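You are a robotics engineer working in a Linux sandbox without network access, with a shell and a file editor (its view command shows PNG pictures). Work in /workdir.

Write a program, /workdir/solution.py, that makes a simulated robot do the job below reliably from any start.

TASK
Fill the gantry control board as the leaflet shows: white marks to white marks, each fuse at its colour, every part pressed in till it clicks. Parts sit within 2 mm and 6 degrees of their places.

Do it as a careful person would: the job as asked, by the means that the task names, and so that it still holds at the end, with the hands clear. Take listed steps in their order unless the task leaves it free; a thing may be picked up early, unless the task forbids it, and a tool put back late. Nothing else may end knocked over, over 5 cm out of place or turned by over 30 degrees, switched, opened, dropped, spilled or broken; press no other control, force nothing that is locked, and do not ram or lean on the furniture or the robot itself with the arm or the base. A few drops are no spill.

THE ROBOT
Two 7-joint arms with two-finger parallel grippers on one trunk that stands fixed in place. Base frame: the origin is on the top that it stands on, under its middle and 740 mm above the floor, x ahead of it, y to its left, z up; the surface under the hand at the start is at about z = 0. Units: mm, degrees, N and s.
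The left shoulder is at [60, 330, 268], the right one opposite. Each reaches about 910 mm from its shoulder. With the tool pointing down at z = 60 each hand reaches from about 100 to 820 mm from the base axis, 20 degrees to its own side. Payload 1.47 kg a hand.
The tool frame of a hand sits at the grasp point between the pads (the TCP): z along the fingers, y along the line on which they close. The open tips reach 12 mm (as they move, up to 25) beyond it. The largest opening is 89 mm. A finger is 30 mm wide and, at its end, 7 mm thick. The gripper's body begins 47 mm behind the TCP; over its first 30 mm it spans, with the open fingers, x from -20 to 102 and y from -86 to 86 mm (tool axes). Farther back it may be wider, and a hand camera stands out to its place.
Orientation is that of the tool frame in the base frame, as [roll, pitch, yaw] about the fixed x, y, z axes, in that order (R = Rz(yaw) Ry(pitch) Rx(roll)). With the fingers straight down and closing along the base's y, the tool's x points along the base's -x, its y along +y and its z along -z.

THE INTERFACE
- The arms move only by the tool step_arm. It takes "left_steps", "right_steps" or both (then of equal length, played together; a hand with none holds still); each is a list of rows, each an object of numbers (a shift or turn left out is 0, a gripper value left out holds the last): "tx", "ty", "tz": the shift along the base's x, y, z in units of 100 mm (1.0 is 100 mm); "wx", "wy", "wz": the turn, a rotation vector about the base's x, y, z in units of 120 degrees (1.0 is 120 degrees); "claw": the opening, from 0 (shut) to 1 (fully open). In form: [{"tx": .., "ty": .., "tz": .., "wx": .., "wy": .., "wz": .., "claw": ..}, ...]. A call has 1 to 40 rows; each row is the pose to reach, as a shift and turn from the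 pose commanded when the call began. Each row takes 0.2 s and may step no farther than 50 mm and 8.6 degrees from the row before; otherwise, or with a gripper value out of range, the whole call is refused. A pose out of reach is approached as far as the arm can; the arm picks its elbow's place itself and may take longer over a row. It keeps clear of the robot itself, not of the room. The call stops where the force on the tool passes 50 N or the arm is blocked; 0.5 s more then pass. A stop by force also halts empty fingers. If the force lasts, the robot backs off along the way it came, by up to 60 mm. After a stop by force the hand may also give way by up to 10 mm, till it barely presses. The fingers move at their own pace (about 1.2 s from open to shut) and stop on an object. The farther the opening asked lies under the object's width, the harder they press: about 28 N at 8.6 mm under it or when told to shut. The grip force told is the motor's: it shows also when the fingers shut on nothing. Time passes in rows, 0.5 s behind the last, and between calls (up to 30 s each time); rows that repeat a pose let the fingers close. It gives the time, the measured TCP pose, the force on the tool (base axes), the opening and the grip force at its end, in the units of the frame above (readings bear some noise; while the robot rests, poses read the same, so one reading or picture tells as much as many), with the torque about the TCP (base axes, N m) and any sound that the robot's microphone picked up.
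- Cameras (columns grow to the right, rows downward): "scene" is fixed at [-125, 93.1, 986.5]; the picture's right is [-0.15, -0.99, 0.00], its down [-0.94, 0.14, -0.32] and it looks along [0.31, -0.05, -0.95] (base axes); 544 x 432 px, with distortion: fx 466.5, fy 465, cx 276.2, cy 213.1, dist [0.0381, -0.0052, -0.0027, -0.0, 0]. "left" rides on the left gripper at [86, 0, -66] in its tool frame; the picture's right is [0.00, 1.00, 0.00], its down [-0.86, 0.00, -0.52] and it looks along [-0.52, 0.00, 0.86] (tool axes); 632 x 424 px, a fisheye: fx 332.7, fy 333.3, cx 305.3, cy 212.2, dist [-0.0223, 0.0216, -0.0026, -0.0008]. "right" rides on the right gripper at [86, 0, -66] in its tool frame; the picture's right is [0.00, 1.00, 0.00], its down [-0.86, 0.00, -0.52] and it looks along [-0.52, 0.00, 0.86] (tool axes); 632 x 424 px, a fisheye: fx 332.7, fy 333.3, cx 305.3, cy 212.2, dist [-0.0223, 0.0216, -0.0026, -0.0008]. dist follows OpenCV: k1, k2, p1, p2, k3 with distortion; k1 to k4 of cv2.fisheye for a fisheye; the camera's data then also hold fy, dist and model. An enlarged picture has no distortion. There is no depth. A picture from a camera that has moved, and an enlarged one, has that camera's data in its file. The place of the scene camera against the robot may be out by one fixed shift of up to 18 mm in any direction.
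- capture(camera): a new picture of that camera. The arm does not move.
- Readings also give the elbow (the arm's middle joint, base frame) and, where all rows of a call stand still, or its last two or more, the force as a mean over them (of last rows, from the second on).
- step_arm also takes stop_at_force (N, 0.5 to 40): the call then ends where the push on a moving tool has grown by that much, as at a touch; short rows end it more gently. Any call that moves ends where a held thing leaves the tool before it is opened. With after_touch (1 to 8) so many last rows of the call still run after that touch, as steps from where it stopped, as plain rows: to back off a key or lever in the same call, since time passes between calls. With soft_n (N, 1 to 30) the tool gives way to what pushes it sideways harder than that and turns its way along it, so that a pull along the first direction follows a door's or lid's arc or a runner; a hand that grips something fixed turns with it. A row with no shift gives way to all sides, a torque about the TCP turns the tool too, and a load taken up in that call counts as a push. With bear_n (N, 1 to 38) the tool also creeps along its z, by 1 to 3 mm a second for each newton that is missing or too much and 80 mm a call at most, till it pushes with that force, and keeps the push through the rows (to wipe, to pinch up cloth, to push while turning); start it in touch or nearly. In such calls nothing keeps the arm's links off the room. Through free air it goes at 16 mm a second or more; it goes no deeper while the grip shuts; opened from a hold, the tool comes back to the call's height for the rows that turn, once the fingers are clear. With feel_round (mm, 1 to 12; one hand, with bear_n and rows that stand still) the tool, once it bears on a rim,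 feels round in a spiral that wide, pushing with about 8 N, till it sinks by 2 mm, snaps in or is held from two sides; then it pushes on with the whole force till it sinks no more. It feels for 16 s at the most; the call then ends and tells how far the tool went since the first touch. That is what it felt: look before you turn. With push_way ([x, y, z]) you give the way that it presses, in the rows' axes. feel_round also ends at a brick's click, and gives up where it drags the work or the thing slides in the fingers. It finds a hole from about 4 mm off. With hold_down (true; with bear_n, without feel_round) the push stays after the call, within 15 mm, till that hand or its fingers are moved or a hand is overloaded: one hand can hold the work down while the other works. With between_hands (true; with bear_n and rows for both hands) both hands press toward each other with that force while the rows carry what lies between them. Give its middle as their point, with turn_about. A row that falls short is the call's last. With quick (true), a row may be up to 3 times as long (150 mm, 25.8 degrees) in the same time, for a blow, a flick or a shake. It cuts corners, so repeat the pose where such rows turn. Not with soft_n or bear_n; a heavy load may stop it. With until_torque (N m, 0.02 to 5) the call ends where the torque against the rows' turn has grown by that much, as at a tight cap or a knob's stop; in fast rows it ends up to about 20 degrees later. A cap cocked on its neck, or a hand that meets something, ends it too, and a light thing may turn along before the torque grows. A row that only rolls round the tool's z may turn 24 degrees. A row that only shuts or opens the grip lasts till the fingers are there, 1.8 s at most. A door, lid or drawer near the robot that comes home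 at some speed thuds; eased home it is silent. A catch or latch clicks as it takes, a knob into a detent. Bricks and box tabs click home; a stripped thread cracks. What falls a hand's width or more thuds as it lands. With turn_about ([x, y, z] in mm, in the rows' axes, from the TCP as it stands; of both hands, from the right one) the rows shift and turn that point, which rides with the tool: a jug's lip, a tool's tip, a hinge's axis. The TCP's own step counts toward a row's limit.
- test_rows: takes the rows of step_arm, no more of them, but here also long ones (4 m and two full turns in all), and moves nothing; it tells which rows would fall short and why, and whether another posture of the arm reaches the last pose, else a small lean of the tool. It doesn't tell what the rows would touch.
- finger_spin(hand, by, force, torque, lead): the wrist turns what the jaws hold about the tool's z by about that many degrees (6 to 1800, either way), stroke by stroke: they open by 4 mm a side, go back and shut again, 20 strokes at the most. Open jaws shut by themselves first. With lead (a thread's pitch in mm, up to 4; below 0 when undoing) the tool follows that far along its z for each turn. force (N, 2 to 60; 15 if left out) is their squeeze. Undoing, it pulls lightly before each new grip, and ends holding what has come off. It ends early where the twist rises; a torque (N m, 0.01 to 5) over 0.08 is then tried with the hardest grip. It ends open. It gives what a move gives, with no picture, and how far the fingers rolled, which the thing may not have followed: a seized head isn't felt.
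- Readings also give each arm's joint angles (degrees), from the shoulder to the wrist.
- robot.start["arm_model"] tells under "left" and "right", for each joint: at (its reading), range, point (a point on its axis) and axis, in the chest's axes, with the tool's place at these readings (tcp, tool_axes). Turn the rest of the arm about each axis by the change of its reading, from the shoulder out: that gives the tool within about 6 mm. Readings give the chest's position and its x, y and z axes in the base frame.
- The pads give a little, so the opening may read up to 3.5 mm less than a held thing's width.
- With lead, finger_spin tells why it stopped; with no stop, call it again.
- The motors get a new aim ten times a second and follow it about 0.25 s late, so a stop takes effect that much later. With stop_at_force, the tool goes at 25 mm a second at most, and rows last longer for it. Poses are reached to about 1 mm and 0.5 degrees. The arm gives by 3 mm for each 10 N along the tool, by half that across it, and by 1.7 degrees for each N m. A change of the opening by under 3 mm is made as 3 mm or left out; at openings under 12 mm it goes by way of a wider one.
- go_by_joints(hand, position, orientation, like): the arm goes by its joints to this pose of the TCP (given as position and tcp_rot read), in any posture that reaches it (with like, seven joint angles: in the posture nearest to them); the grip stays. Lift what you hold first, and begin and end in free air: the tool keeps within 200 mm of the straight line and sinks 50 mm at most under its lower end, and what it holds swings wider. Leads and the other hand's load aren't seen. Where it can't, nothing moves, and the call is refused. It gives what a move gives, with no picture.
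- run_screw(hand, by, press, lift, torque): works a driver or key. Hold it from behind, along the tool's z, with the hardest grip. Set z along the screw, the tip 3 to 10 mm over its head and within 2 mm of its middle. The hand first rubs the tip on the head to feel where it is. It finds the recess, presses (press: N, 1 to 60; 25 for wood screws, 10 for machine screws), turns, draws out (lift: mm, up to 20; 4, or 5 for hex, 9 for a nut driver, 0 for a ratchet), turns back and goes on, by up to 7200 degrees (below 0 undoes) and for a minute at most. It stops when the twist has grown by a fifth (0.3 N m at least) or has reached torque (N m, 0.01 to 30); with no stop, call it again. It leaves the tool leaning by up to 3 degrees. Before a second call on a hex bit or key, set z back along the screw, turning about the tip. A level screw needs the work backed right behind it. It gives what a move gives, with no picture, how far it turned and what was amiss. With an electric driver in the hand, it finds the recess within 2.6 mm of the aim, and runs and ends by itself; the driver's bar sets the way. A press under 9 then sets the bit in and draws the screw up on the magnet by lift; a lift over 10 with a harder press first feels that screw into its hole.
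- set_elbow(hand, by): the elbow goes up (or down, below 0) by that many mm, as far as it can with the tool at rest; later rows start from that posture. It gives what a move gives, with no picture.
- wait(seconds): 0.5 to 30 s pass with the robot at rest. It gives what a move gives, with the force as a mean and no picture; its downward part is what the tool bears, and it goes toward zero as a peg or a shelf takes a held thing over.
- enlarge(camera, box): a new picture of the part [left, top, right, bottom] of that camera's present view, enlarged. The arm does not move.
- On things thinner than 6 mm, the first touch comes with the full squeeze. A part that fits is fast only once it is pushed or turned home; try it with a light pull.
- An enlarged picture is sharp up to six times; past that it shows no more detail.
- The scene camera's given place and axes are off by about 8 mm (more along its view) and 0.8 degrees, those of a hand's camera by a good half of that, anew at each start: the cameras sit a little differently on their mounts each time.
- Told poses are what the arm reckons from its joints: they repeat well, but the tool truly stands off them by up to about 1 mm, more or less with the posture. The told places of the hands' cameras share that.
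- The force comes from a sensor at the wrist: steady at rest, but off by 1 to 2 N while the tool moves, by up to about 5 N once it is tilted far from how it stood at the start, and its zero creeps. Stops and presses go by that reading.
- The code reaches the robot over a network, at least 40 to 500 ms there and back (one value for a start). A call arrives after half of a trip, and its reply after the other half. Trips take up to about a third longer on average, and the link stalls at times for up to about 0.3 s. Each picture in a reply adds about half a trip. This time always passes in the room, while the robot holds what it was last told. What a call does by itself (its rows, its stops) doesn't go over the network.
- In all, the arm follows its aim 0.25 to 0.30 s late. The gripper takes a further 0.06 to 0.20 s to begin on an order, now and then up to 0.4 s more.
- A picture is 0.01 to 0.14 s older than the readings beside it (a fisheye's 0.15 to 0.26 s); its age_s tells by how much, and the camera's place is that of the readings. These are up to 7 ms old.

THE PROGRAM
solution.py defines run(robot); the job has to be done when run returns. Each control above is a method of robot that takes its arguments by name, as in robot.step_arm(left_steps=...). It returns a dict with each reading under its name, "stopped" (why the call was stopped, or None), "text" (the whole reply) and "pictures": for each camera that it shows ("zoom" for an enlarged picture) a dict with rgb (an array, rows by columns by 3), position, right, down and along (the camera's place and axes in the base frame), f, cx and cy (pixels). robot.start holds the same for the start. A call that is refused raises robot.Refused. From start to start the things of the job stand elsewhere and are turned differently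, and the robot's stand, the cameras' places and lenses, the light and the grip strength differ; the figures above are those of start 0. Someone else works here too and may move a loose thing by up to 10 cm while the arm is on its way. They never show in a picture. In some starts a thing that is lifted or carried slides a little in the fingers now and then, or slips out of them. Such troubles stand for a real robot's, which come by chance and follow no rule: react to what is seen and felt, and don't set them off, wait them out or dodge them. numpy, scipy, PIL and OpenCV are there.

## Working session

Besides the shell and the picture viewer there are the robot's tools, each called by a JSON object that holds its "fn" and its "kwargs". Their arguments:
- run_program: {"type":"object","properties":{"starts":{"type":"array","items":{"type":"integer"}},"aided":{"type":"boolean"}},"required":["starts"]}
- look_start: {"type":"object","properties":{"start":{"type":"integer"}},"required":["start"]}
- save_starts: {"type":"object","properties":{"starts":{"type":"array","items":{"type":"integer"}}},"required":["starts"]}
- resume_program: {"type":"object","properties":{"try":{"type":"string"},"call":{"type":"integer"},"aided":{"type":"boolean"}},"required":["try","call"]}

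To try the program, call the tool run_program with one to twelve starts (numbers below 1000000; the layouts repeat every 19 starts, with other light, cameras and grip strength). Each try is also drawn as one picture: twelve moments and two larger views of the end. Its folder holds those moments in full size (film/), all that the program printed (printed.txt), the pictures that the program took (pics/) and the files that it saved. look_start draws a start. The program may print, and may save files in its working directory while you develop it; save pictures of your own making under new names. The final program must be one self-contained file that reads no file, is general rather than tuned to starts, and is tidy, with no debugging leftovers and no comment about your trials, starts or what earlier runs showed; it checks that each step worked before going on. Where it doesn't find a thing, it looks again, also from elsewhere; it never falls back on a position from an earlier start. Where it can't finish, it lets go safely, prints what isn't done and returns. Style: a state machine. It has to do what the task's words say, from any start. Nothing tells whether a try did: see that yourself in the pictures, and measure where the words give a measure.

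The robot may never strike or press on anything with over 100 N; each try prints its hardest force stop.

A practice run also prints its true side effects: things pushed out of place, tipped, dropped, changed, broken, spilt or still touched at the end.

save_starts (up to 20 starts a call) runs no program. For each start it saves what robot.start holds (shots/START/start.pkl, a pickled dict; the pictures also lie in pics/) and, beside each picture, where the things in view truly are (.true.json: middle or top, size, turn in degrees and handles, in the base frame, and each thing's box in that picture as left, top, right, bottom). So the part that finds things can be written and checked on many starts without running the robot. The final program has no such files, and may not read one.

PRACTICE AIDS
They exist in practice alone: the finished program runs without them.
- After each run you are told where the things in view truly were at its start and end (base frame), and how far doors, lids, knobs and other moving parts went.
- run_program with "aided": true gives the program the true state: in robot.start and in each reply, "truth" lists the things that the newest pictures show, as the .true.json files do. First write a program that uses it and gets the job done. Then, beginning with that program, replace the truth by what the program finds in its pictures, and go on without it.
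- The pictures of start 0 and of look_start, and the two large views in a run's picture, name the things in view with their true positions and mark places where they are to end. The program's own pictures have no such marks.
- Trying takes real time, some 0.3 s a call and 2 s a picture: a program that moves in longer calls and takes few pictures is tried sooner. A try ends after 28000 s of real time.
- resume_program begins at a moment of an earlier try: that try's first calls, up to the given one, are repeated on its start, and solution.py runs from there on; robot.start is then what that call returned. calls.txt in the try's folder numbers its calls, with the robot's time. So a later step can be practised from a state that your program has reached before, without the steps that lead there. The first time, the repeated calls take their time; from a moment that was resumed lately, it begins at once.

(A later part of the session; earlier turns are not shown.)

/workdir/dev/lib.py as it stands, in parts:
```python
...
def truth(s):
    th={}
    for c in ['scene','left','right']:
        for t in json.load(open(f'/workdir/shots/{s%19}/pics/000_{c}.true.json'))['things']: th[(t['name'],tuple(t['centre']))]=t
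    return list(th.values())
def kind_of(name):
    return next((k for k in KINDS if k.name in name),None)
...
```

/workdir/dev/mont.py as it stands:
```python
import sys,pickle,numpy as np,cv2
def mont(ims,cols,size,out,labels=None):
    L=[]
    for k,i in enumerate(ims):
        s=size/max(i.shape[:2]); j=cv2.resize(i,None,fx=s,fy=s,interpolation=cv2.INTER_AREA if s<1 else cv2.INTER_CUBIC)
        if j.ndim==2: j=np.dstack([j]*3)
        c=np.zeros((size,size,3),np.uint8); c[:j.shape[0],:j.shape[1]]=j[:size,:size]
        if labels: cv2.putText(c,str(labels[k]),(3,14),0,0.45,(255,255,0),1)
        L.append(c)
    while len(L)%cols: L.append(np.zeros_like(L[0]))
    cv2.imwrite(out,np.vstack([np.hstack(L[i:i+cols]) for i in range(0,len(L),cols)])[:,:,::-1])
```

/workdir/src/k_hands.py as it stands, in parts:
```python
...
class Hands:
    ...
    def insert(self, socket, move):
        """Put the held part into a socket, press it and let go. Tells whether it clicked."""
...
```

```bash
cd /workdir; cat src/k_hands.py src/l_job.py
```

```text
# ---------------------------------------------------------- handling parts

def rolls_of(part, step=15):
    """The turns about its own axis that a part's outline does not give away."""
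    return [turn(part.pose[:3, 2], a) for a in (range(0, 360, step) if part.kind.round else (0,))]


class Hands:
    """Takes, passes, lays down and seats one part at a time."""

    # For each try at a socket: the push, and how widely the part feels round for its hole.
    PUSHES = ((28, 3), (34, 5))

    def __init__(self, mover, scout, planner):
        self.mover, self.scout, self.planner = mover, scout, planner
        self.rig, self.bench = mover.rig, mover.bench
        self.hand = self.kind = self.grasp = None

    def note_hold(self, hand, kind=None, grasp=None):
        self.hand, self.kind, self.grasp = hand, kind, grasp
        for each in HANDS:
            self.mover.held[each] = Part(kind, inverse(grasp.tool)) if grasp and each == hand else None

    def held(self):
        """The held part as it now stands in the base frame."""
        return Part(self.kind, self.rig.tool(self.hand) @ inverse(self.grasp.tool))

    def grips(self, hand, hold):
        return max(hold.width - 4.0, 1.0) < self.rig.opening(hand) < hold.width + 1.5

    def check_hold(self):
        if not self.grips(self.hand, self.grasp.hold):
            raise Trouble(f'the {self.kind.name} has slipped in the {self.hand} hand')

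    def go(self, hand, pose, near):
        """Travel to a pose in a posture near to these joint angles."""
        joints = self.rig.arms[hand].solve(pose, near)
        if joints is None:
            raise Trouble(f'the {hand} arm has no posture for that pose')
        self.mover.travel(hand, pose, joints)

    def adjust(self, hand, pose):
        """Make a short, exact move."""
        self.rig.swing(hand, pose, self.rig.joints(hand))

    def rise(self, hand, height):
        """Lift a hand, straight up if it can and else backward."""
        for up in (height, height / 2):
            for pose in (moved(self.rig.aim[hand], up * Z), self.rig.aim[hand] @ shift(z=-up)):
                if self.rig.reaches(hand, pose):
                    return self.rig.glide(hand, pose, 10.0)
        raise Trouble(f'the {hand} hand cannot rise')

    def close_in(self, hand, pose, beyond=0.0):
        """Slide the open fingers round a part. A touch near the end of the way is the floor under it."""
        if not self.rig.reaches(hand, pose):
            raise Trouble(f'the {hand} hand would meet the robot')
        if self.rig.feel(hand, pose @ shift(z=beyond)):
            short = apply(inverse(self.rig.tool(hand)), pose[:3, 3])[2]
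            self.adjust(hand, self.rig.tool(hand) @ shift(z=-0.7 if short < 2.5 else -STANDOFF + short))
            if short >= 2.5:
                raise Trouble(f'the {hand} fingers met something {short:.0f} mm early')

    def shut_on(self, hand, part, grasp):
        """Grip a part, and give the grasp as it came about."""
        self.rig.grip(hand, 0)
        if not self.grips(hand, grasp.hold):
            width = self.rig.opening(hand)
            self.rig.grip(hand, grasp.opening)
            raise Trouble(f'the {hand} fingers shut to {width:.0f} mm and not on the {part.kind.name}')
        astray = apply(inverse(part.pose @ grasp.tool), self.rig.tool(hand)[:3, 3])
        return replace(grasp, tool=grasp.tool @ shift(astray[0], 0, astray[2]))

    def hover_over(self, part, move):
        """Bring the open fingers over a loose part and measure it from there. Gives None where it is gone."""
        hand = move.hand
        self.mover.park(OTHER[hand])
        self.rig.grip(hand, move.grasp.opening)
        self.go(hand, move.pose @ shift(z=-STANDOFF), move.joints)
        view = self.scout.look(hand, part.middle, part.kind.shape.span + 14)
        seen = followed(view, self.bench.grounded(part), resting(part), [turn(Z, quarter + a) for quarter in (0, 90, 180, 270) for a in range(-12, 13, 4)], 7)
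        return seen if seen.worth > 0.3 or (seen.worth > 0.12 and seen.support > 0.7) else None

    def pick(self, part, move):
        hand, pose = move.hand, part.pose @ move.grasp.tool
        self.adjust(hand, pose @ shift(z=-STANDOFF))
        tips = box_gaps(posed(pose, move.grasp.boxes()), TABLE).min() - self.bench.floor(part.middle)
        self.close_in(hand, pose, 2.0 if -2 < tips < 1.5 else 0.0)
        self.note_hold(hand, part.kind, self.shut_on(hand, part, move.grasp))
        self.bench.loose.remove(part)
        self.rise(hand, 65)
        self.check_hold()

    def measure_held(self, view=None, least_support=0.45):
        """Measure how the part sits in the fingers."""
        self.grasp = self.grasp.squared(self.kind)
        part, tool = self.held(), self.rig.tool(self.hand)
        view = view or self.scout.look(self.hand, part.middle, part.kind.shape.span + 8)
        self.check_hold()
        stiffness = loose_in_roll(part, spring((1.5, 0.4, 1.2), (0.2, 3, 0.2), inverse(self.grasp.tool)))
        seen = followed(view, part, stiffness, [turn(tool[:3, 1], a) @ roll for a in range(-15, 16, 5) for roll in rolls_of(part)], 5)
        if seen.support < least_support:
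            raise Trouble(f'the {part.kind.name} does not show in the {self.hand} hand as it should')
        self.note_hold(self.hand, self.kind, replace(self.grasp, tool=inverse(seen.pose) @ tool))

    def pass_over(self, giving, taking):
        """Pass the held part to the other hand."""
        giver, taker, grasp = giving.hand, taking.hand, taking.grasp
        self.mover.park(taker)
        self.go(giver, giving.pose, giving.joints)
        self.check_hold()
        self.rig.grip(taker, grasp.opening)
        far = taking.pose @ shift(z=-STANDOFF - 35)
        self.go(taker, far, taking.joints)
        try:
            taken = self.take_over(taking)
        except Trouble:
            self.rig.glide(taker, far, 10.0)
            raise
        self.rig.grip(giver, self.grasp.hold.width + 9)
        self.note_hold(taker, self.kind, taken)
        self.rig.glide(giver, self.rig.aim[giver] @ shift(z=-STANDOFF - 35), 10.0)
        self.check_hold()

    def take_over(self, taking):
        """Shut the free hand on the part that the other holds out to it."""
        taker, grasp, expected = taking.hand, taking.grasp, taking.pose @ inverse(taking.grasp.tool)
        self.adjust(taker, taking.pose @ shift(z=-STANDOFF))
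        part = self.held()
        view = self.scout.look(taker, part.middle, part.kind.shape.span + 10)
        view.blockers.append((finger_shape(self.rig.opening(self.hand)), self.rig.tool(self.hand)))
        part = followed(view, part, loose_in_roll(part, spring(1.0, 2.0)), rolls_of(part), 5)
        if part.support < 0.4 or norm(part.middle - apply(expected, self.kind.shape.middle)) > 3.0:
            raise Trouble(f'the {self.kind.name} has slid in the {self.hand} hand')
        if part.kind.round:
            roll = heading(apply(inverse(placed(part.pose, (0, 0, 0))), expected[:3, 0]))
            grasp = replace(grasp, tool=turn(Z, roll) @ grasp.tool)
        self.adjust(taker, part.pose @ grasp.tool @ shift(z=-STANDOFF))
        self.close_in(taker, part.pose @ grasp.tool)
        return self.shut_on(taker, part, grasp)

    def lay_down(self, move):
        """Lay the held part on the table, and give it as it then lies."""
        hand = self.hand
        self.mover.park(OTHER[hand])
        self.go(hand, moved(move.pose, 35 * Z), move.joints)
        self.rig.feel(hand, moved(move.pose, -3 * Z))
        if self.rig.tool(hand)[2, 3] > move.pose[2, 3] + 6:
            self.rise(hand, 30)
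            raise Trouble('the spot on the table is not free')
        part = self.held()
        self.let_go(self.grasp.hold.width + 10)
        return part

    def let_go(self, opening):
        hand = self.hand
        self.rig.grip(hand, opening)
        self.note_hold(hand)
        self.rise(hand, 35)

    def lower_and_let_go(self):
        """Set the held part down on whatever is under it."""
        tool = self.rig.tool(self.hand)
        self.rig.step(self.hand, self.rig.rows(self.hand, moved(tool, -tool[2, 3] * Z), 4.0), stop_at_force=4.0)
        self.let_go(self.grasp.hold.width + 10)

    def sight_board(self, view, part):
        """The board's pose as a close view shows it behind a part."""
        view.blockers.append((part.kind.shape, part.pose))
        fit = fit_edges([view], BOARD, self.bench.board, spring((1.5, 1.5, 0.4), (0.1, 0.1, 0.2)), (2, 1, 0.5))
        view.blockers.pop()
        if fit.support < 0.3:
            raise Trouble('the board does not show well')
        return fit.pose

    def sight_socket(self, socket, least_support=0.45):
        """The tool's pose that seats the held part, from one picture of it and the socket."""
        view = self.scout.look(self.hand, (self.held().middle + apply(self.bench.board, socket.seat[:3, 3])) / 2, 46)
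        self.measure_held(view, least_support)
        seat = self.sight_board(view, self.held()) @ socket.seat
        return min((seat @ turn(Z, a) @ self.grasp.tool for a in self.kind.turns),
                   key=lambda goal: gap(goal, self.rig.tool(self.hand))[1])

    def insert(self, socket, move):
        """Put the held part into a socket, press it and let go. Tells whether it clicked."""
        hand, pins = self.hand, -self.kind.shape.low[2]
        self.mover.park(OTHER[hand])
        self.go(hand, moved(move.pose, (pins + 10) * Z), move.joints)
        goal = self.sight_socket(socket)
        for force, search in self.PUSHES:
            self.adjust(hand, moved(goal, (pins + 4) * Z))
            goal = self.sight_socket(socket)
            if gap(goal, move.pose)[1] > 10 or gap(goal, move.pose)[0] > 6:
                self.rise(hand, 20)
                raise Trouble(f'the {self.kind.name} has shifted in the {hand} hand')
            self.adjust(hand, moved(goal, (pins + 2.5) * Z))
            clicked = self.rig.bear(hand, force, 3, feel_round=search)
            if not clicked and (self.rig.tool(hand) - goal)[2, 3] < pins / 2:
                goal = self.sight_socket(socket, 0.2)
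            if clicked or (self.rig.tool(hand) - goal)[2, 3] < pins / 2:
                self.let_go(self.grasp.hold.width + 7)
                return clicked
            self.adjust(hand, moved(self.rig.tool(hand), 8 * Z))
        self.rise(hand, 20)
        raise Trouble(f'the {self.kind.name} does not enter {socket.name}')

    def height_seen(self, hand, socket):
        """How far the part in a socket stands above its seat, as a hand's camera sees it; or None."""
        part = self.bench.seated[socket]
        view = self.scout.look(hand, part.middle, 46, socket)
        seat = self.sight_board(view, part) @ socket.seat
        stiffness = spring((0.15, 0.15, 2), (1.5, 1.5, 0.5))
        seen = max((judged([view], part.kind, fit_edges([view], part.kind.shape, seat @ shift(z=z), stiffness, (1.6, 0.9, 0.5)))
                    for z in np.arange(0, 1 - part.kind.shape.low[2], 2.0)), key=lambda found: found.worth)
        return apply(inverse(seat), seen.middle)[2] - part.kind.shape.middle[2] if seen.worth > 0.25 else None

    def height_in(self, socket):
        """The same, from where the hand stands or else from two other sides; None with no part there."""
        middle = self.bench.seated[socket].middle
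        for bearings in ((), (180, 135, 225), (90, 270, 0)):
            try:
                if bearings:
                    self.hand = self.scout.nearer_hand(middle)
                    self.mover.face(self.hand, middle, 215, (30, 40), bearings)
                height = self.height_seen(self.hand, socket)
            except Stopped:
                raise
            except Trouble:
                continue
            if height is not None:
                return height
        return None

    def press_home(self, move):
        """Press a part down with the shut fingertips; the move is theirs with the part seated.
        Tells whether it clicked."""
        hand = move.hand
        self.mover.park(OTHER[hand])
        self.rig.grip(hand, 0)
        self.go(hand, moved(move.pose, 25 * Z), move.joints)
        self.rig.feel(hand, move.pose)
        clicked = self.rig.bear(hand, 30, 14, soft_n=4)
        self.rise(hand, 35)
        self.rig.grip(hand, 40)
        self.hand = hand
        return clicked


# --------------------------------------------------------------- the job

class Job:
    """The state machine: each state is a method that gives the next state."""

    # The most that one socket may take, and how high a seated part may seem to stand.
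    MOST_STATES, MOST_TOURS, MOST_PRESSES = 70, 3, 3
    HOME = 2.0

    def __init__(self, robot):
        self.rig, self.bench = Rig(robot), Bench()
        self.mover = Mover(self.rig, self.bench)
        self.scout, self.planner = Scout(self.mover), Planner(self.mover)
        self.hands = Hands(self.mover, self.scout, self.planner)
        self.socket = self.part = self.move = self.taking = self.last_seen = None
        self.agenda, self.done = SOCKETS * 2, []
        self.states_used = self.mishaps = self.tours = self.presses = 0
        self.clicked = False

    def run(self):
        state = self.begin
        while state:
            self.states_used += 1
            if self.states_used == self.MOST_STATES:
                state = self.give_up
            elif self.states_used == self.MOST_STATES + 10:
                state = self.finish
            try:
                state = state()
            except (Trouble, ArithmeticError, LookupError, ValueError, cv2.error) as trouble:
                print(f'{self.socket.name if self.socket else "Survey"}: {trouble}.')
                state = self.recover

    def begin(self):
        for hand in HANDS:
            self.rig.glide(hand, moved(self.rig.tool(hand), max(0, 320 - self.rig.tool(hand)[2, 3]) * Z))
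        return self.survey

    def survey(self):
        if self.tours == self.MOST_TOURS:
            return self.give_up
        self.tours += 1
        self.scout.survey()
        return self.locate if self.socket else self.choose

    def choose(self):
        """Turn to the leaflet's next step. Steps that failed come up once more at the end."""
        self.agenda = [socket for socket in self.agenda if socket not in self.done]
        self.socket = self.agenda.pop(0) if self.agenda else None
        self.part = self.move = None
        self.states_used = self.mishaps = self.tours = self.presses = self.clicked = 0
        self.planner.barred.clear()
        if not self.socket:
            return self.finish
        return self.verify if self.socket in self.bench.seated else self.locate

    def locate(self):
        """Choose a loose part for the socket, and measure it closely unless it plainly stands upright."""
        kind, self.move = self.socket.kind, None
        parts = ([part for part in self.bench.loose if part.kind is kind]
                 or [part for part in self.bench.doubtful if part.kind is kind])
        if not parts:
            return self.survey
        self.part = max(parts, key=lambda part: part.worth)
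        self.part = self.scout.confirmed(self.part)
        return self.approach if self.part else self.locate

    def search(self):
        self.scout.search_near(self.last_seen)
        return self.locate

    def approach(self):
        part = self.part
        self.move = self.planner.picking(part, self.socket)
        if not self.move:
            self.planner.barred.clear()
            raise Trouble(f'the fingers have no room round the {part.kind.name}')
        seen = self.hands.hover_over(part, self.move)
        if not seen:
            self.planner.bar(self.move.hand, self.move.pose)
            part.worth, self.last_seen = 0.1, part.middle
            return self.search
        distance, angle = gap(part.pose, seen.pose)
        part.pose = seen.pose
        return self.pick if distance < 2.5 and angle < 12 else self.approach

    def pick(self):
        self.hands.pick(self.part, self.move)
        return self.route

    def route(self):
        """See how the part sits in the fingers, and choose its way from there."""
        hands, obstacles, self.move = self.hands, self.bench.obstacles(), None
        hands.measure_held()
        self.move = self.planner.seating(hands.hand, hands.grasp, self.socket, obstacles)
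        if self.move:
            return self.insert
        for taken in self.planner.takings(hands.hand, hands.grasp, self.socket, obstacles)[:2]:
            self.move, self.taking = self.planner.meeting(hands.hand, hands.grasp, taken) or (None, None)
            if self.move:
                return self.pass_over
        return self.lay_down

    def pass_over(self):
        self.hands.pass_over(self.move, self.taking)
        return self.route

    def lay_down(self):
        hands = self.hands
        self.move = self.planner.setting_down(hands.hand, hands.kind, hands.grasp)
        if not self.move:
            raise Trouble('there is no free spot on the table')
        self.part = hands.lay_down(self.move)
        self.bench.loose.append(self.part)
        return self.locate if self.states_used < self.MOST_STATES else self.give_up

    def insert(self):
        self.clicked = self.hands.insert(self.socket, self.move)
        self.bench.seated[self.socket] = Part(self.socket.kind, self.bench.board @ self.socket.seat)
        self.part = self.move = None
        return self.verify

    def verify(self):
        """A part is home when it has clicked, or been pressed once more, and shows at the height of its seat."""
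        height = self.hands.height_in(self.socket)
        if height is None:
            self.last_seen, self.presses = self.bench.seated.pop(self.socket).middle, 0
            return self.search
        if height < self.HOME and (self.clicked or self.presses):
            self.done.append(self.socket)
            return self.choose
        return self.press if self.presses < self.MOST_PRESSES else self.give_up

    def press(self):
        self.presses += 1
        self.move = self.planner.pressing(self.socket)
        if not self.move:
            return self.give_up
        self.clicked = self.hands.press_home(self.move)
        return self.verify

    def recover(self):
        """Go on from what the hands now hold."""
        hands, move, self.move = self.hands, self.move, None
        self.mishaps += 1
        if not self.socket:
            return self.begin
        if hands.grasp and self.rig.grip(hands.hand, 0) < 1.0:
            self.last_seen = hands.held().middle
            hands.let_go(40)
            return self.search
        if move:
            self.planner.bar(move.hand, move.pose)
        if hands.grasp:
            return self.route if self.mishaps % 3 and hands.grips(hands.hand, hands.grasp.hold) else self.lay_down
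        if self.part:
            self.part.worth = 0.0
        return self.verify if self.socket in self.bench.seated else self.locate

    def give_up(self):
        self.states_used = max(self.states_used, self.MOST_STATES)
        if self.hands.grasp:
            return self.lay_down
        return self.choose if self.socket else self.finish

    def finish(self):
        """Leave the hands empty and clear of the work, and tell what is not done."""
        steps = [self.hands.lower_and_let_go] if self.hands.grasp else []
        for step in steps + [partial(self.mover.park, hand) for hand in HANDS]:
            try:
                step()
            except Trouble as trouble:
                print(f'Finish: {trouble}.')
        missing = [socket.name for socket in SOCKETS if socket not in self.done]
        print('Not done: ' + ', '.join(missing) if missing else 'All parts are seated.')


def run(robot):
    Job(robot).run()
```

```bash
cd /workdir; for f in dev/spy.py dev/go.sh dev/x.sh dev/tr.sh dev/show.py dev/t_follow.py dev/t_moves.py dev/lib.py dev/ed.py dev/t_plan.py dev/t_roll.py; do echo "=== $f"; cat $f; done
```

```text
=== dev/spy.py


# ---- development aids
import pickle, time, os, traceback, re
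np.set_printoptions(suppress=True, precision=2, linewidth=170)
LOG = []; MOVES = []; TRACE = open('trace.txt', 'w')
def say(*a): print(*a, file=TRACE, flush=True)
class Spy:
    def __init__(s, robot):
        s.r = robot; s.start = robot.start; s.Refused = robot.Refused; s.last = dict(robot.start); s.tag = None; s.n = 0; s.job = None
    def __getattr__(s, name):
        def f(**k):
            try:
                r = getattr(s.r, name)(**k)
            except s.Refused as e:
                h = k.get('hand', 'left'); say('      REFUSED', name, h, str(e)[:24], 'from', np.array(s.last[h + '_position']), np.round(s.last[h + '_joint angles']), 'to', np.array(k.get('position', 0)), np.round(k.get('like', 0)))
                MOVES.append(dict(ok=False, k=k, last={a: b for a, b in s.last.items() if a not in ('pictures', 'text', 'truth')})); raise
            if name == 'go_by_joints': MOVES.append(dict(ok=True, k=k, last={a: b for a, b in s.last.items() if a not in ('pictures', 'text', 'truth')}, after=r[k['hand'] + '_joint angles'], took=r['time'] - s.last['time']))
            s.n += 1
            if name != 'test_rows': s.last.update(r)
            elif 'every row is in reach' not in r['text']: say('      test:', r['text'][:260].replace('\n', ' '))
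            if name == 'enlarge':
                LOG.append(dict(tag=s.tag, n=s.n, hand=k['camera'], picture=r['pictures']['zoom'], truth=r.get('truth'),
                                reading={a: b for a, b in s.last.items() if a not in ('pictures', 'text', 'truth')}))
            extra = {a: b for a, b in k.items() if not a.endswith('_steps')} if name == 'step_arm' else {}
            sound = r.get('heard') or []
            h = 'left' if 'left_steps' in k or k.get('hand') == 'left' else 'right'
            claw = name == 'step_arm' and 'claw' in k[h + '_steps'][0]
            if extra or sound or r.get('stopped') or claw:
                say(f'      #{s.n} {name} {h} {extra} pos {r.get(h + "_position")} F {r.get(h + "_ft_force")} w {r.get(h + "_gripper_width")} g {r.get(h + "_grip_force")} | {r.get("stopped")} | {sound}')
            return r
        return f
def save_log():
    for l in LOG:
        l['picture'] = dict(l['picture'], rgb=cv2.imencode('.jpg', l['picture']['rgb'], [cv2.IMWRITE_JPEG_QUALITY, 96, cv2.IMWRITE_JPEG_SAMPLING_FACTOR, cv2.IMWRITE_JPEG_SAMPLING_FACTOR_444])[1])
    pickle.dump(LOG, open('log.pkl', 'wb'))
def desc(g): return f'hold{g.hold.axis} w{g.hold.width} +{g.opening-g.hold.width:.0f} z{g.tool[:3,2]} x{g.tool[:3,0]} tip{apply(g.tool,(0,0,tip_reach(g.hold.width)))} A{g.contact():.0f}'
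def wrap_method(cls, name, after):
    old = getattr(cls, name)
    def new(self, *a, **k):
        r = old(self, *a, **k); after(self, r, *a, **k); return r
    setattr(cls, name, new)
_followed = followed
def followed(view, part, stiffness, rotations, slack, *more):
    r = _followed(view, part, stiffness, rotations, slack, *more)
    say(f'    followed#{len(LOG)-1} {part.kind.name} worth {r.worth:.2f} sup {r.support:.2f} moved {r.middle - part.middle} turned {untwist(inverse(part.pose) @ r.pose)[3:]}')
    LOG[-1].setdefault('fits', []).append((part.kind.name, part.pose, r.pose, r.worth)); LOG[-1]['camera'] = view.camera
    return r
wrap_method(Planner, 'picking', lambda s, m, p, so: say('    plan', p.middle, m and (m.hand, round(float(m.cost), 1), desc(m.grasp))))
wrap_method(Hands, 'sight_socket', lambda s, g, *a, **k: say('    goal', g[:3, 3], 'from here', untwist(inverse(g) @ s.rig.tool(s.hand)), desc(s.grasp)))
wrap_method(Scout, 'inspect', lambda s, m, p: say('    inspect', p.middle, m and (m.middle, m.pose[2, :3], round(float(m.worth), 2))))
wrap_method(Hands, 'height_seen', lambda s, h, *a: say(f'    height#{len(LOG)-1}', h))
wrap_method(Planner, 'meeting', lambda s, m, h, a, b: say('    meeting', desc(a), '->', desc(b), m and [(x.hand, x.pose[:3, 3], x.pose[:3, 2]) for x in m]))
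def snapshot(job):
    b = job.bench; P = lambda p: (p.kind.name, p.pose, p.worth); h = job.hands
    return dict(board=b.board, leaflet=b.leaflet, holder=b.holder, corr=dict(job.rig.correction), mount=job.rig.mount, loose=[P(p) for p in b.loose], doubtful=[P(p) for p in b.doubtful],
                seated={s.name: P(p) for s, p in b.seated.items()}, aim=dict(job.rig.aim), res=[])
def restore(job, d):
    b = job.bench; P = lambda t: Part(next(k for k in KINDS if k.name == t[0]), t[1], t[2])
    b.board, b.leaflet, b.holder, job.rig.correction, job.rig.mount, job.rig.aim = d['board'], d['leaflet'], d['holder'], d['corr'], d['mount'], d['aim']
    b.loose, b.doubtful = [P(t) for t in d['loose']], [P(t) for t in d['doubtful']]
    b.seated = {s: P(d['seated'][s.name]) for s in SOCKETS if s.name in d['seated']}; job.scout.tours = 1
def freeze(o, memo):
    if id(o) in memo: return memo[id(o)]
    if isinstance(o, Kind): return {'@': 'kind', 'n': o.name}
    if isinstance(o, Socket): return {'@': 'socket', 'n': o.name}
    if isinstance(o, (Part, Grasp, Move, Hold)):
        memo[id(o)] = d = {'@': type(o).__name__}; d['v'] = {k: freeze(v, memo) for k, v in vars(o).items()}; return d
    if isinstance(o, dict): return {'@': 'dict', 'v': [(freeze(k, memo), freeze(v, memo)) for k, v in o.items()]}
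    if isinstance(o, (list, tuple)): return type(o)(freeze(v, memo) for v in o)
    return o.copy() if isinstance(o, np.ndarray) else o
def thaw(o, memo):
    if isinstance(o, (list, tuple)): return type(o)(thaw(v, memo) for v in o)
    if not isinstance(o, dict): return o
    if id(o) in memo: return memo[id(o)]
    t = o['@']
    if t == 'kind': return next(k for k in KINDS if k.name == o['n'])
    if t == 'socket': return next(k for k in SOCKETS if k.name == o['n'])
    if t == 'dict': return {thaw(k, memo): thaw(v, memo) for k, v in o['v']}
    memo[id(o)] = r = globals()[t](**{k: thaw(v, memo) for k, v in o['v'].items()}); return r
def holders(job): return dict(job=job, bench=job.bench, mover=job.mover, hands=job.hands, scout=job.scout, planner=job.planner, rig=job.rig)
SKIP = ('rig', 'bench', 'mover', 'hands', 'scout', 'planner', 'robot', 'reading', 'arms', 'lenses', 'postures')
def full(job): return freeze({n: {k: v for k, v in vars(o).items() if k not in SKIP and not callable(v)} for n, o in holders(job).items()}, {})
def unfull(job, d):
    for n, attrs in thaw(d, {}).items(): vars(holders(job)[n]).update(attrs)
SNAPS = {}; STATES = []
def traced(robot, resume=None, only=None, state=None):
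    """resume=(run, call) restores the bench at a choose; state=(run, index) restores everything at any state"""
    robot = Spy(robot); t0 = time.time(); old = resume or state
    if old:
        first = f'/workdir/runs/{old[0]}/start.pkl'
        first = pickle.load(open(first if os.path.exists(first) else f'/workdir/shots/{old[0].split("start")[1]}/start.pkl', 'rb'))
        now = {**first, **robot.start, 'pictures': first['pictures']}
        robot.start = first; job = Job(robot); job.rig.reading = dict(now); robot.last = dict(now)
    else:
        job = Job(robot)
    pickle.dump({k: v for k, v in robot.start.items()}, open('start.pkl', 'wb'))
    for name in [n for n in vars(Job) if not n.startswith('_') and n != 'run' and callable(getattr(Job, n)) and getattr(Job, n).__code__.co_argcount == 1]:
        def w(f=getattr(job, name), name=name):
            robot.tag = (name, job.socket and job.socket.name)
            if name == 'choose': SNAPS[robot.n] = snapshot(job)
            say(f'[S{len(STATES)} c{robot.n} t={job.rig.reading["time"]:.0f} real={time.time() - t0:.0f}] {name} {job.socket and job.socket.name}')
            STATES.append(dict(name=name, n=robot.n, time=job.rig.reading['time'], state=full(job), reading={a: b for a, b in job.rig.reading.items() if a not in ('pictures', 'text', 'truth')}))
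            try: return f()
            except Trouble as e: say('  TROUBLE', e); raise
            except Exception: say('  BUG', traceback.format_exc()[-900:]); raise
        w.__name__ = name
        setattr(job, name, w)
    if resume:
        d = pickle.load(open(f'/workdir/runs/{resume[0]}/snaps.pkl', 'rb'))[resume[1]]; robot.n = resume[1]
        restore(job, d); job.begin = job.choose; job.done = list(job.bench.seated)
    if state:
        d = pickle.load(open(f'/workdir/runs/{state[0]}/states.pkl', 'rb'))[state[1]]; robot.n = d['n']
        unfull(job, d['state']); job.rig.reading = {**d['reading'], **{k: v for k, v in now.items() if k in d['reading'] and first.get(k) is not v}}; job.begin = getattr(job, d['name'])
    if only is not None: job.agenda = [s for s in SOCKETS if s.name in only]
    try: job.run()
    except Exception: print(traceback.format_exc()[-900:])
    finally:
        save_log(); pickle.dump(SNAPS, open('snaps.pkl', 'wb')); pickle.dump(STATES, open('states.pkl', 'wb')); pickle.dump(MOVES, open('moves.pkl', 'wb'))
        if SNAPS: pickle.dump(SNAPS[min(SNAPS)], open('bench.pkl', 'wb'))
    print('time', job.rig.reading['time'], 'real', round(time.time() - t0), 'seated', len(job.done))
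=== dev/go.sh
#!/bin/sh
# go.sh "args of traced": builds solution.py with the tracing wrapper
cd /workdir; (cat dev/spy.py; echo "def run(robot): traced(robot, $1)") > /tmp/x.py; dev/build.sh /tmp/x.py
=== dev/x.sh
#!/bin/sh
cd /workdir; cat dev/spy.py dev/$1.py > /tmp/x.py; dev/build.sh /tmp/x.py
=== dev/tr.sh
#!/bin/sh
# tr.sh run: the trace, shortened
sed -e 's/stopped in row [0-9]* ([a-z]* hand): the force on the tool changed by as much as was asked; the commanded pose now lies on the row.s line, as far along as the tool got/TOUCH/; s/ | None | \[\]//; s/ | \[\]//; s/step_arm //; s/np.float64//g; s/array//g; s/stop_at_force/saf/; s/  */ /g; s/\[ /[/g; s/ \]/]/g' /workdir/runs/$1*/trace.txt
=== dev/show.py
from lib import *
def view_of(l): return View(l['picture'],l.get('camera',told_camera(l['picture'])),[(finger_shape(l['reading'][l['hand']+'_gripper_width']),tool_of(l))])
if __name__=='__main__':
    L=load(sys.argv[1]); I=eval(sys.argv[2]); I=[I] if isinstance(I,int) else list(I); ims=[]
    for i in I:
        l=L[i]; v=view_of(l); im=(255*(v.rgb/255.)**.7).astype('u1')
        for n,p0,p1,w in l.get('fits',[])[-1:] if len(sys.argv)<5 else []: im=draw(v,kind_of(n).shape,p1,im)
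        ims.append(im)
    size=int(sys.argv[3]) if len(sys.argv)>3 else 400
    mont(ims,min(len(ims),1600//size),size,'/workdir/viz/a.png',[f'{i} {L[i]["tag"][0]} {L[i]["hand"]}' for i in I])
=== dev/t_follow.py
"""re-runs the in-hand fits of a run's log with the present models"""
from show import *
L=load(sys.argv[1]); I=list(eval(sys.argv[2])); ims=[]
for i in I:
    l=L[i]; v=view_of(l); n,p0,p1,w=l['fits'][0]; k=kind_of(n); part=Part(k,p0); tool=tool_of(l); t=time.time()
    if l['tag'][0]=='approach': r=followed(v,part,resting(part),[turn(Z,q+a) for q in (0,90,180,270) for a in range(-12,13,4)],7)
    else: r=followed(v,part,loose_in_roll(part,spring((1.5,.4,1.2),(.2,3,.2),inverse(tool)@p0)),[turn(tool[:3,1],a)@roll for a in range(-15,16,5) for roll in rolls_of(part)],5)
    print(i,n,f'{w:.2f} -> {r.worth:.2f}',apply(inverse(tool),r.middle),'was',apply(inverse(tool),Part(k,p1).middle),'from',apply(inverse(tool),part.middle),untwist(inverse(p0)@r.pose)[3:],f'{time.time()-t:.1f}s')
    ims.append(draw(v,k.shape,r.pose))
mont(ims,min(4,len(ims)),400,'/workdir/viz/a.png',[str(i) for i in I])
=== dev/t_moves.py
from lib import *
from t_plan import fake
def rows(run):
    s=int(run.split('start')[1]); rig=fake(s%19); mover=Mover(rig,Bench())
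    for m in pickle.load(open(f'/workdir/runs/{run}/moves.pkl','rb')):
        h=m['k']['hand']; arm=rig.arms[h]; a=np.array(m['last'][h+'_joint angles']); b=np.array(m['k']['like']); o=np.array(m['last'][OTHER[h]+'_joint angles'])
        J=np.linspace(a,b,25); P=np.array([arm.pose(j)[:3,3] for j in J]); line=np.linspace(P[0],P[-1],60)
        dev=np.linalg.norm(P[:,None]-line,axis=2).min(1).max(); sink=min(P[0,2],P[-1,2])-P[:,2].min()
        body=hand_boxes(m['last'][h+'_gripper_width']); ob=hand_boxes(m['last'][OTHER[h]+'_gripper_width'])
        own=[mover.own_room(h,j,body) for j in J]; bet=[mover.room_between(h,j,body,o,ob) for j in J]
        mast=[least_gap(posed(arm.pose(j),body),MAST,200) for j in J]
        yield dict(ok=m['ok'],h=h,a=a,b=b,dev=dev,sink=sink,own=own,bet=bet,mast=mast,after=np.array(m.get('after',b)),took=m.get('took',0),P=P,o=o)
if __name__=='__main__':
  for run in sys.argv[2:]:
    for r in rows(run):
        if sys.argv[1]=='all' or not r['ok'] or np.abs(r['after']-r['b']).max()>10:
            print('ok ' if r['ok'] else 'REF',r['h'][0],r['a'].round().astype(int),r['b'].round().astype(int),f"dev {r['dev']:.0f} sink {r['sink']:.0f} own {r['own'][0]:.0f}/{min(r['own']):.0f}/{r['own'][-1]:.0f} bet {r['bet'][0]:.0f}/{min(r['bet']):.0f}/{r['bet'][-1]:.0f} mast {min(r['mast']):.0f} off {np.abs(r['after']-r['b']).max():.0f} t {r['took']:.1f}",r['P'][-1].round())
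=== dev/lib.py
import glob,sys,pickle,os
sys.path.insert(0,'/workdir/dev')
for _f in sorted(glob.glob('/workdir/src/*.py')): exec(compile(open(_f).read(),_f,'exec'))
from mont import mont
np.set_printoptions(suppress=True,precision=2,linewidth=170)
def draw(view,shape,pose,im=None,col=(255,255,0),gam=.7):
    if im is None: im=(255*(view.rgb/255.)**gam).astype('u1')
    i,p,w=shape.edges_from(apply(inverse(pose),view.eye)); P=apply(pose,p); s=view.shows(P)
    for u in view.project(P[s]): cv2.circle(im,tuple(np.round(u*16).astype(int).tolist()),int(16*1.3),col,-1,cv2.LINE_AA,4)
    return im
import json,time
def truth(s):
    th={}
    for c in ['scene','left','right']:
        for t in json.load(open(f'/workdir/shots/{s%19}/pics/000_{c}.true.json'))['things']: th[(t['name'],tuple(t['centre']))]=t
    return list(th.values())
def kind_of(name):
    return next((k for k in KINDS if k.name in name),None)
def true_parts(s): return [(kind_of(t['name']),t) for t in truth(s) if kind_of(t['name'])]
def load(run):
    L=_load(run)
    for l in L:
        if l['picture']['rgb'].ndim<3: l['picture']['rgb']=cv2.imdecode(l['picture']['rgb'],1)
    return L
def _load(run):
    return pickle.load(open(glob.glob(f'/workdir/runs/{run}*/log.pkl')[0] if not os.path.isdir(f'/workdir/runs/{run}') else f'/workdir/runs/{run}/log.pkl','rb'))
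def tool_of(l,h=None):
    h=h or l['hand']; r=l['reading']; return frame(Rotation.from_euler('xyz',r[h+'_tcp_rot'],degrees=True).as_matrix(),r[h+'_position'])
SURVEYS={13:'010_start13',12:'010_start12',**{s:f'013_start{s}' for s in (2,6,8,11,15,18)}}
=== dev/ed.py
def sub(f,a,b,n=1):
    f='/workdir/'+f; s=open(f).read(); assert a in s,(f,a); open(f,'w').write(s.replace(a,b) if n==0 else s.replace(a,b,n))
def between(f,a,b,new):
    f='/workdir/'+f; s=open(f).read(); i=s.index(a); j=s.index(b,i) if b else len(s); open(f,'w').write(s[:i]+new+s[j:])
=== dev/t_plan.py
from lib import *
def fake(s):
    class R: start=pickle.load(open(f'/workdir/shots/{s}/start.pkl','rb'))
    return Rig(R)
def desc(g): return f'hold{g.hold.axis} w{g.hold.width} open{g.opening-g.hold.width:.0f} z{g.tool[:3,2]} x{g.tool[:3,0]} tip{apply(g.tool,(0,0,tip_reach(g.hold.width)))} A{g.contact():.0f} c{g.cost:.1f}'
if __name__=='__main__':
  for run in sys.argv[1:]:
    s=int(run.split('start')[1]); b=pickle.load(open(f'/workdir/runs/{run}/bench.pkl','rb'))
    rig=fake(s); bench=Bench(board=b['board'],leaflet=b['leaflet'],holder=b['holder']); mover=Mover(rig,bench); P=Planner(mover)
    for n,p,w in b['loose']:
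        r=[x for x in b['res'] if x[0]==n and np.allclose(x[1],p) and x[3]]
        k=kind_of(n); p=r[0][3][0] if r else p
        low=apply(p,k.shape.hull)[:,2].min()
        if low<5: p=moved(p,-low*Z)
        bench.loose.append(Part(k,p,w))
    for so in SOCKETS:
        part=next((p for p in bench.loose if p.kind is so.kind),None)
        if not part: continue
        t=time.time(); m=P.picking(part,so)
        print(so.name,part.middle.round(),f'{time.time()-t:.1f}s',m and (m.hand,round(m.cost,1),desc(m.grasp)))
        bench.loose.remove(part); ob=bench.obstacles()
        if m and not P.seating(m.hand,m.grasp,so,ob):
            T=P.takings(m.hand,m.grasp,so,ob); t=time.time()
            if T:
                me=P.meeting(m.hand,m.grasp,T[0]); print('    take',desc(T[0])); print('    meet',f'{time.time()-t:.1f}s',me and [(x.hand,x.pose[:3,3].round(),x.pose[:3,2],x.pose[:3,0],round(x.cost,1)) for x in me])
            else:
                d=P.setting_down(m.hand,part.kind,m.grasp); print('    down',f'{time.time()-t:.1f}s',d and (d.pose[:3,3],d.pose[:3,2],d.cost))
        bench.seated[so]=Part(so.kind,bench.board@so.seat)
=== dev/t_roll.py
from show import *
L=load('024_start0')
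for i in (87,88,89,90,91,98,101):
    l=L[i]; v=view_of(l); n,p0,p1,w=l['fits'][0]; k=kind_of(n)
    e=apply(inverse(p1),v.eye); a0=heading(e)+90
    sc=likeness(v,k.shape,[p1@turn(Z,a0+a) for a in range(-180,180,20)],0.1,22)[0]
    sup=[fit_edges([v],k.shape,p1@turn(Z,a0+a),spring(.5,.01),(0.8,)).support for a in range(-180,180,20)]
    print(i,sc,'\n  ',np.array(sup))
```

```bash
cd /workdir; dev/tr.sh 026_start0 2>/dev/null | cut -c1-220 | head -120
```

```text
[S0 c560 t=787 real=0] insert 2200 uF
 TROUBLE the capacitor has slipped in the right hand
[S1 c566 t=797 real=6] recover 2200 uF
 #567 right {} pos [327.1, -16.0, 82.7] F [-0.2, -0.3, -0.4] w 0.0 g 22.9
 #568 right {} pos [327.1, -16.0, 82.7] F [-0.4, -0.1, -0.5] w 40.1 g 0.0
[S2 c570 t=801 real=9] search 2200 uF
[S3 c573 t=804 real=13] locate 2200 uF
 inspect [233.12 -156.13 8.76] (([232.84, -156.83, 8.59]), ([-1. , -0.01, -0.]), 0.66)
[S4 c579 t=812 real=20] approach 2200 uF
 plan [232.84 -156.83 9.01] ('left', 4.7, 'hold1 w18 +13 z[1. 0.01 0.] x[0. 0. -1.] tip[5.02 0.07 -2.] A78')
 #581 left {} pos [366.1, 440.6, 317.7] F [-1.1, -1.0, 0.4] w 30.8 g 0.1
 followed#4 capacitor worth 0.74 sup 0.89 moved [-0.31 -0.28 0.67] turned [0.03 0.03 -0.01]
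[S5 c585 t=843 real=53] pick 2200 uF
 #588 left {'saf': 4.0} pos [218.5, -156.6, 29.3] F [-1.0, -1.0, 0.8] w 30.8 g 0.0
 #589 left {} pos [218.5, -156.7, 29.3] F [-0.9, -1.0, 0.7] w 18.1 g 27.3
[S6 c591 t=850 real=57] route 2200 uF
 followed#5 capacitor worth 0.41 sup 0.84 moved [1.81 0.02 -1.36] turned [0.45 -1.11 0.59]
 meeting hold1 w18 +13 z[1. 0. -0.02] x[-0.02 -0.01 -1.] tip[3.8 -0.27 -3.42] A74 -> hold1 w18 +11 z[0. 0. -1.] x[-0. -1. 0.] tip[0. 0. 14.94] A93 [('left', ([298.38, 43.82, 87.53]), ([0.2 , -0.75, -0.62])), ('right', ([
[S7 c593 t=851 real=61] pass_over 2200 uF
 #594 go_by_joints left {} pos [216.1, -130.7, 111.5] F [-0.3, -0.2, 0.6] w 0.0 g 22.7 | stopped (left hand): the held thing left the tool; the commanded pose is now the measured one | thud
 TROUBLE the left hand was stopped (left hand): the held thing left the tool; the commanded pose is now the measured one
[S8 c594 t=856 real=65] recover 2200 uF
 #595 left {} pos [215.5, -130.3, 111.1] F [-1.0, -1.0, 0.4] w 0.0 g 22.9
 #596 left {} pos [215.5, -130.3, 111.1] F [-0.9, -1.0, 0.4] w 40.1 g 0.0
[S9 c598 t=860 real=66] search 2200 uF
[S10 c602 t=867 real=72] locate 2200 uF
 inspect [339. 376.38 9.24] None
[S11 c612 t=884 real=86] locate 2200 uF
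 inspect [267.76 374.97 8.96] None
[S12 c621 t=896 real=97] locate 2200 uF
 #625 go_by_joints left {} pos [566.8, 435.2, 101.7] F [-1.0, -1.9, 0.4] w 40.1 g 0.2 | stopped (left hand): the force on the tool passed its limit at 50 N (the readings are from after the stop); the commanded pose is no
 inspect [564.29 376.36 9.46] None
[S13 c631 t=910 real=109] locate 2200 uF
 #635 go_by_joints left {} pos [575.4, 437.5, 98.7] F [-0.9, -1.7, 0.4] w 40.1 g 0.2 | stopped (left hand): the force on the tool passed its limit at 50 N (the readings are from after the stop); the commanded pose is now
 #636 go_by_joints left {} pos [601.6, 449.1, 108.1] F [-5.3, -1.6, 0.3] w 40.1 g 0.1 | stopped (left hand): the force on the tool passed its limit at 70 N (the readings are from after the stop); the commanded pose is no
 inspect [578.07 374.6 9.13] None
[S14 c642 t=926 real=122] locate 2200 uF
 inspect [589.99 374.6 9.11] None
[S15 c652 t=940 real=135] locate 2200 uF
 inspect [303.24 -120.05 9.24] None
[S16 c662 t=955 real=148] locate 2200 uF
 inspect [224.09 374.35 9.26] None
[S17 c672 t=972 real=162] locate 2200 uF
 inspect [195.47 375.47 9.18] None
[S18 c681 t=984 real=175] locate 2200 uF
 #685 go_by_joints left {} pos [662.9, 402.9, 122.2] F [-2.3, -1.5, 1.0] w 40.1 g 0.0 | stopped (left hand): the force on the tool passed its limit at 50 N (the readings are from after the stop); the commanded pose is no
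 #686 go_by_joints left {} pos [661.6, 400.3, 122.9] F [-0.8, -2.5, -0.1] w 40.1 g 0.1 | stopped (left hand): the force on the tool passed its limit at 58 N (the readings are from after the stop); the commanded pose is n
 #687 go_by_joints left {} pos [652.7, 401.1, 125.8] F [-1.3, -2.0, 0.0] w 40.1 g 0.0 | stopped (left hand): the force on the tool passed its limit at 62 N (the readings are from after the stop); the commanded pose is no
 inspect [660.62 374.73 9.24] None
[S19 c690 t=996 real=183] locate 2200 uF
 inspect [632.6 374.39 9.37] None
 #701 go_by_joints left {} pos [632.2, 405.5, 327.2] F [-3.3, -0.9, 2.2] w 39.5 g 0.0 | stopped (left hand): the force on the tool passed its limit at 50 N (the readings are from after the stop); the commanded pose is no
[S20 c704 t=1012 real=197] locate 2200 uF
 inspect [411.09 374.77 9.2] None
[S21 c713 t=1026 real=210] locate 2200 uF
 inspect [485.7 374.61 9.32] None
[S22 c722 t=1038 real=222] locate 2200 uF
 inspect [536.56 374.65 9.26] None
[S23 c731 t=1050 real=234] locate 2200 uF
 inspect [526.06 374.6 9.18] None
[S24 c741 t=1062 real=248] locate 2200 uF
 inspect [246.05 118.86 20.62] None
[S25 c747 t=1070 real=257] locate 2200 uF
 inspect [244.55 64.61 20.83] None
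[S26 c753 t=1078 real=266] locate 2200 uF
[S27 c753 t=1078 real=266] survey 2200 uF
[S28 c790 t=1124 real=319] locate 2200 uF
 inspect [288.99 375.37 9.01] None
[S29 c800 t=1151 real=342] locate 2200 uF
 inspect [467.14 374.93 9.02] None
[S30 c809 t=1164 real=359] locate 2200 uF
 inspect [323.45 374.59 9.19] None
[S31 c818 t=1177 real=411] locate 2200 uF
 inspect [173.97 374.92 8.89] None
[S32 c827 t=1189 real=422] locate 2200 uF
 inspect [384.02 374.89 9.26] None
[S33 c836 t=1201 real=432] locate 2200 uF
 inspect [309.16 380.15 11.64] None
[S34 c842 t=1208 real=439] locate 2200 uF
[S35 c842 t=1208 real=439] survey 2200 uF
[S36 c876 t=1256 real=482] locate 2200 uF
 inspect [137.19 367.16 8.94] None
[S37 c886 t=1288 real=502] locate 2200 uF
 inspect [130.29 375.12 8.89] None
[S38 c896 t=1303 real=516] locate 2200 uF
 inspect [245.92 367.09 9.15] None
[S39 c905 t=1317 real=529] locate 2200 uF
 inspect [209.96 374.89 9.26] None
[S40 c914 t=1331 real=543] locate 2200 uF
 inspect [247.7 85.43 20.58] None
[S41 c920 t=1339 real=552] locate 2200 uF
 inspect [248.86 380.03 11.64] None
[S42 c926 t=1348 real=561] locate 2200 uF
 inspect [117.85 450.33 11.64] None
[S43 c932 t=1358 real=570] locate 2200 uF
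[S44 c932 t=1358 real=570] survey 2200 uF
[S45 c969 t=1405 real=618] locate 2200 uF
 inspect [476.8 -302.59 11.64] None
[S46 c975 t=1427 real=630] locate 2200 uF
 inspect [187.67 582.7 11.64] None
[S47 c982 t=1438 real=639] locate 2200 uF
 inspect [324.55 -302.2 11.64] None
[S48 c989 t=1449 real=648] locate 2200 uF
[S49 c989 t=1449 real=648] survey 2200 uF
[S50 c989 t=1449 real=648] give_up 2200 uF
[S51 c989 t=1449 real=648] choose 2200 uF
[S52 c989 t=1449 real=648] locate 20 A
 inspect [467.33 -211.43 2.12] (([466.48, -211.03, 2.91]), ([0., 1., 0.]), 0.75)
[S53 c995 t=1458 real=654] approach 20 A
 plan [466.48 -211.03 2.72] ('right', 6.4, 'hold0 w19 +13 z[0. -1. -0.] x[0. -0. 1.] tip[0. -2.15 -11.] A18')
 #996 right {} pos [459.0, -159.6, 103.3] F [-0.4, -0.8, 0.1] w 31.9 g 0.0
 followed#130 yellow fuse worth 0.85 sup 0.93 moved [-0.02 -0.28 0.18] turned [-0.09 -0.26 0.03]
[S54 c1000 t=1469 real=663] pick 20 A
 #1003 right {'saf': 4.0} pos [465.6, -197.1, 25.0] F [-1.9, -0.8, 2.9] w 32.5 g 0.5
 #1004 right {} pos [465.8, -197.1, 25.4] F [-1.6, -0.9, 4.2] w 19.2 g 27.8
[S55 c1006 t=1476 real=667] route 20 A
 followed#131 yellow fuse worth 0.70 sup 0.87 moved [-0.17 -0.03 0.26] turned [-1.55 -0.42 -0.11]
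 meeting hold0 w19 +13 z[0. -1. -0.03] x[0.01 -0.03 1.] tip[0.07 -2.41 -11.32] A17 -> hold1 w5.4 +11 z[0. 0. -1.] x[-1. 0. 0.] tip[0. 0. 7.53] A101 [('right', ([289.98, -46.1 , 90.94]), ([-0. , 0.69, -0.73])), ('left', (
[S56 c1008 t=1477 real=670] pass_over 20 A
 #1011 left {} pos [365.6, 441.9, 317.7] F [-0.3, -1.4, 0.6] w 16.0 g 0.0
```

View /workdir/start0/pics/000_scene.png

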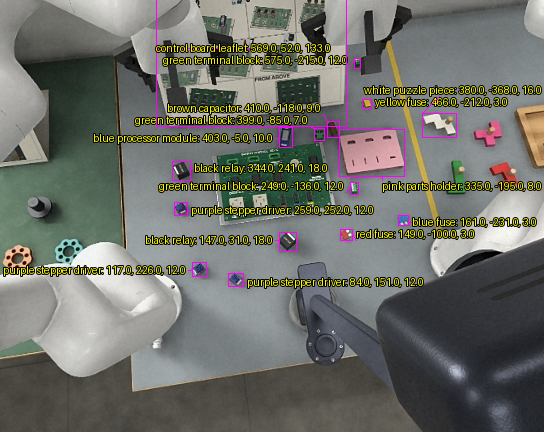

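```bash
cd /workdir; ls runs/026_start0 | head -20; python dev/show.py 026_start0 '[6,7,9,10,12,13,24,25]' 400 nofit; cat > /tmp/t.py <<'E'
import sys; sys.path.insert(0,'/workdir/dev')
from lib import *
names={}
for s in range(19):
    for t in truth(s):
        if not kind_of(t['name']): names.setdefault(t['name'],[]).append((s,np.round(t['centre']),t.get('size'),t.get('turn')))
for n,v in names.items(): print(n,len(v)); [print('    ',x) for x in v[:4]]
E
python /tmp/t.py
```

```text
bench.pkl
calls.txt
film
film.png
log.pkl
moves.pkl
pics
printed.txt
snaps.pkl
solution.py
start.pkl
states.pkl
trace.txt
pink parts holder 19
     (0, array([ 335., -195.,    8.]), [132.0, 96.0, 16.0], None)
     (1, array([385., -45.,   8.]), [132.0, 96.0, 16.0], None)
     (2, array([ 335., -195.,    8.]), [132.0, 96.0, 16.0], None)
     (3, array([ 216., -232.,    8.]), [132.0, 96.0, 16.0], None)
control board leaflet 16
     (0, array([569.,  52., 133.]), [420.0, 193.0, 265.0], None)
     (2, array([576.,  56., 133.]), [420.0, 193.0, 265.0], None)
     (3, array([579.,  36., 133.]), [420.0, 193.0, 265.0], None)
     (4, array([577.,  33., 133.]), [420.0, 193.0, 265.0], None)
white puzzle piece 13
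     (0, array([ 380., -368.,   16.]), [59.0, 59.0, 32.0], None)
     (2, array([ 380., -368.,   16.]), [59.0, 59.0, 32.0], None)
     (3, array([ 380., -368.,   16.]), [59.0, 59.0, 32.0], None)
     (5, array([ 380., -368.,   16.]), [59.0, 59.0, 32.0], None)
dark output flange 6
     (1, array([352., 700.,  26.]), [50.0, 50.0, 52.0], None)
     (4, array([302., 550.,  26.]), [50.0, 50.0, 52.0], None)
     (8, array([352., 700.,  26.]), [50.0, 50.0, 52.0], None)
     (10, array([302., 600.,  26.]), [50.0, 50.0, 52.0], None)
teal lobed disc 1
     (1, array([246., 646.,   5.]), [57.0, 58.0, 9.0], None)
pink puzzle piece 2
     (11, array([ 390., -475.,   16.]), [59.0, 59.0, 32.0], None)
     (15, array([ 340., -475.,   16.]), [59.0, 59.0, 32.0], None)
```

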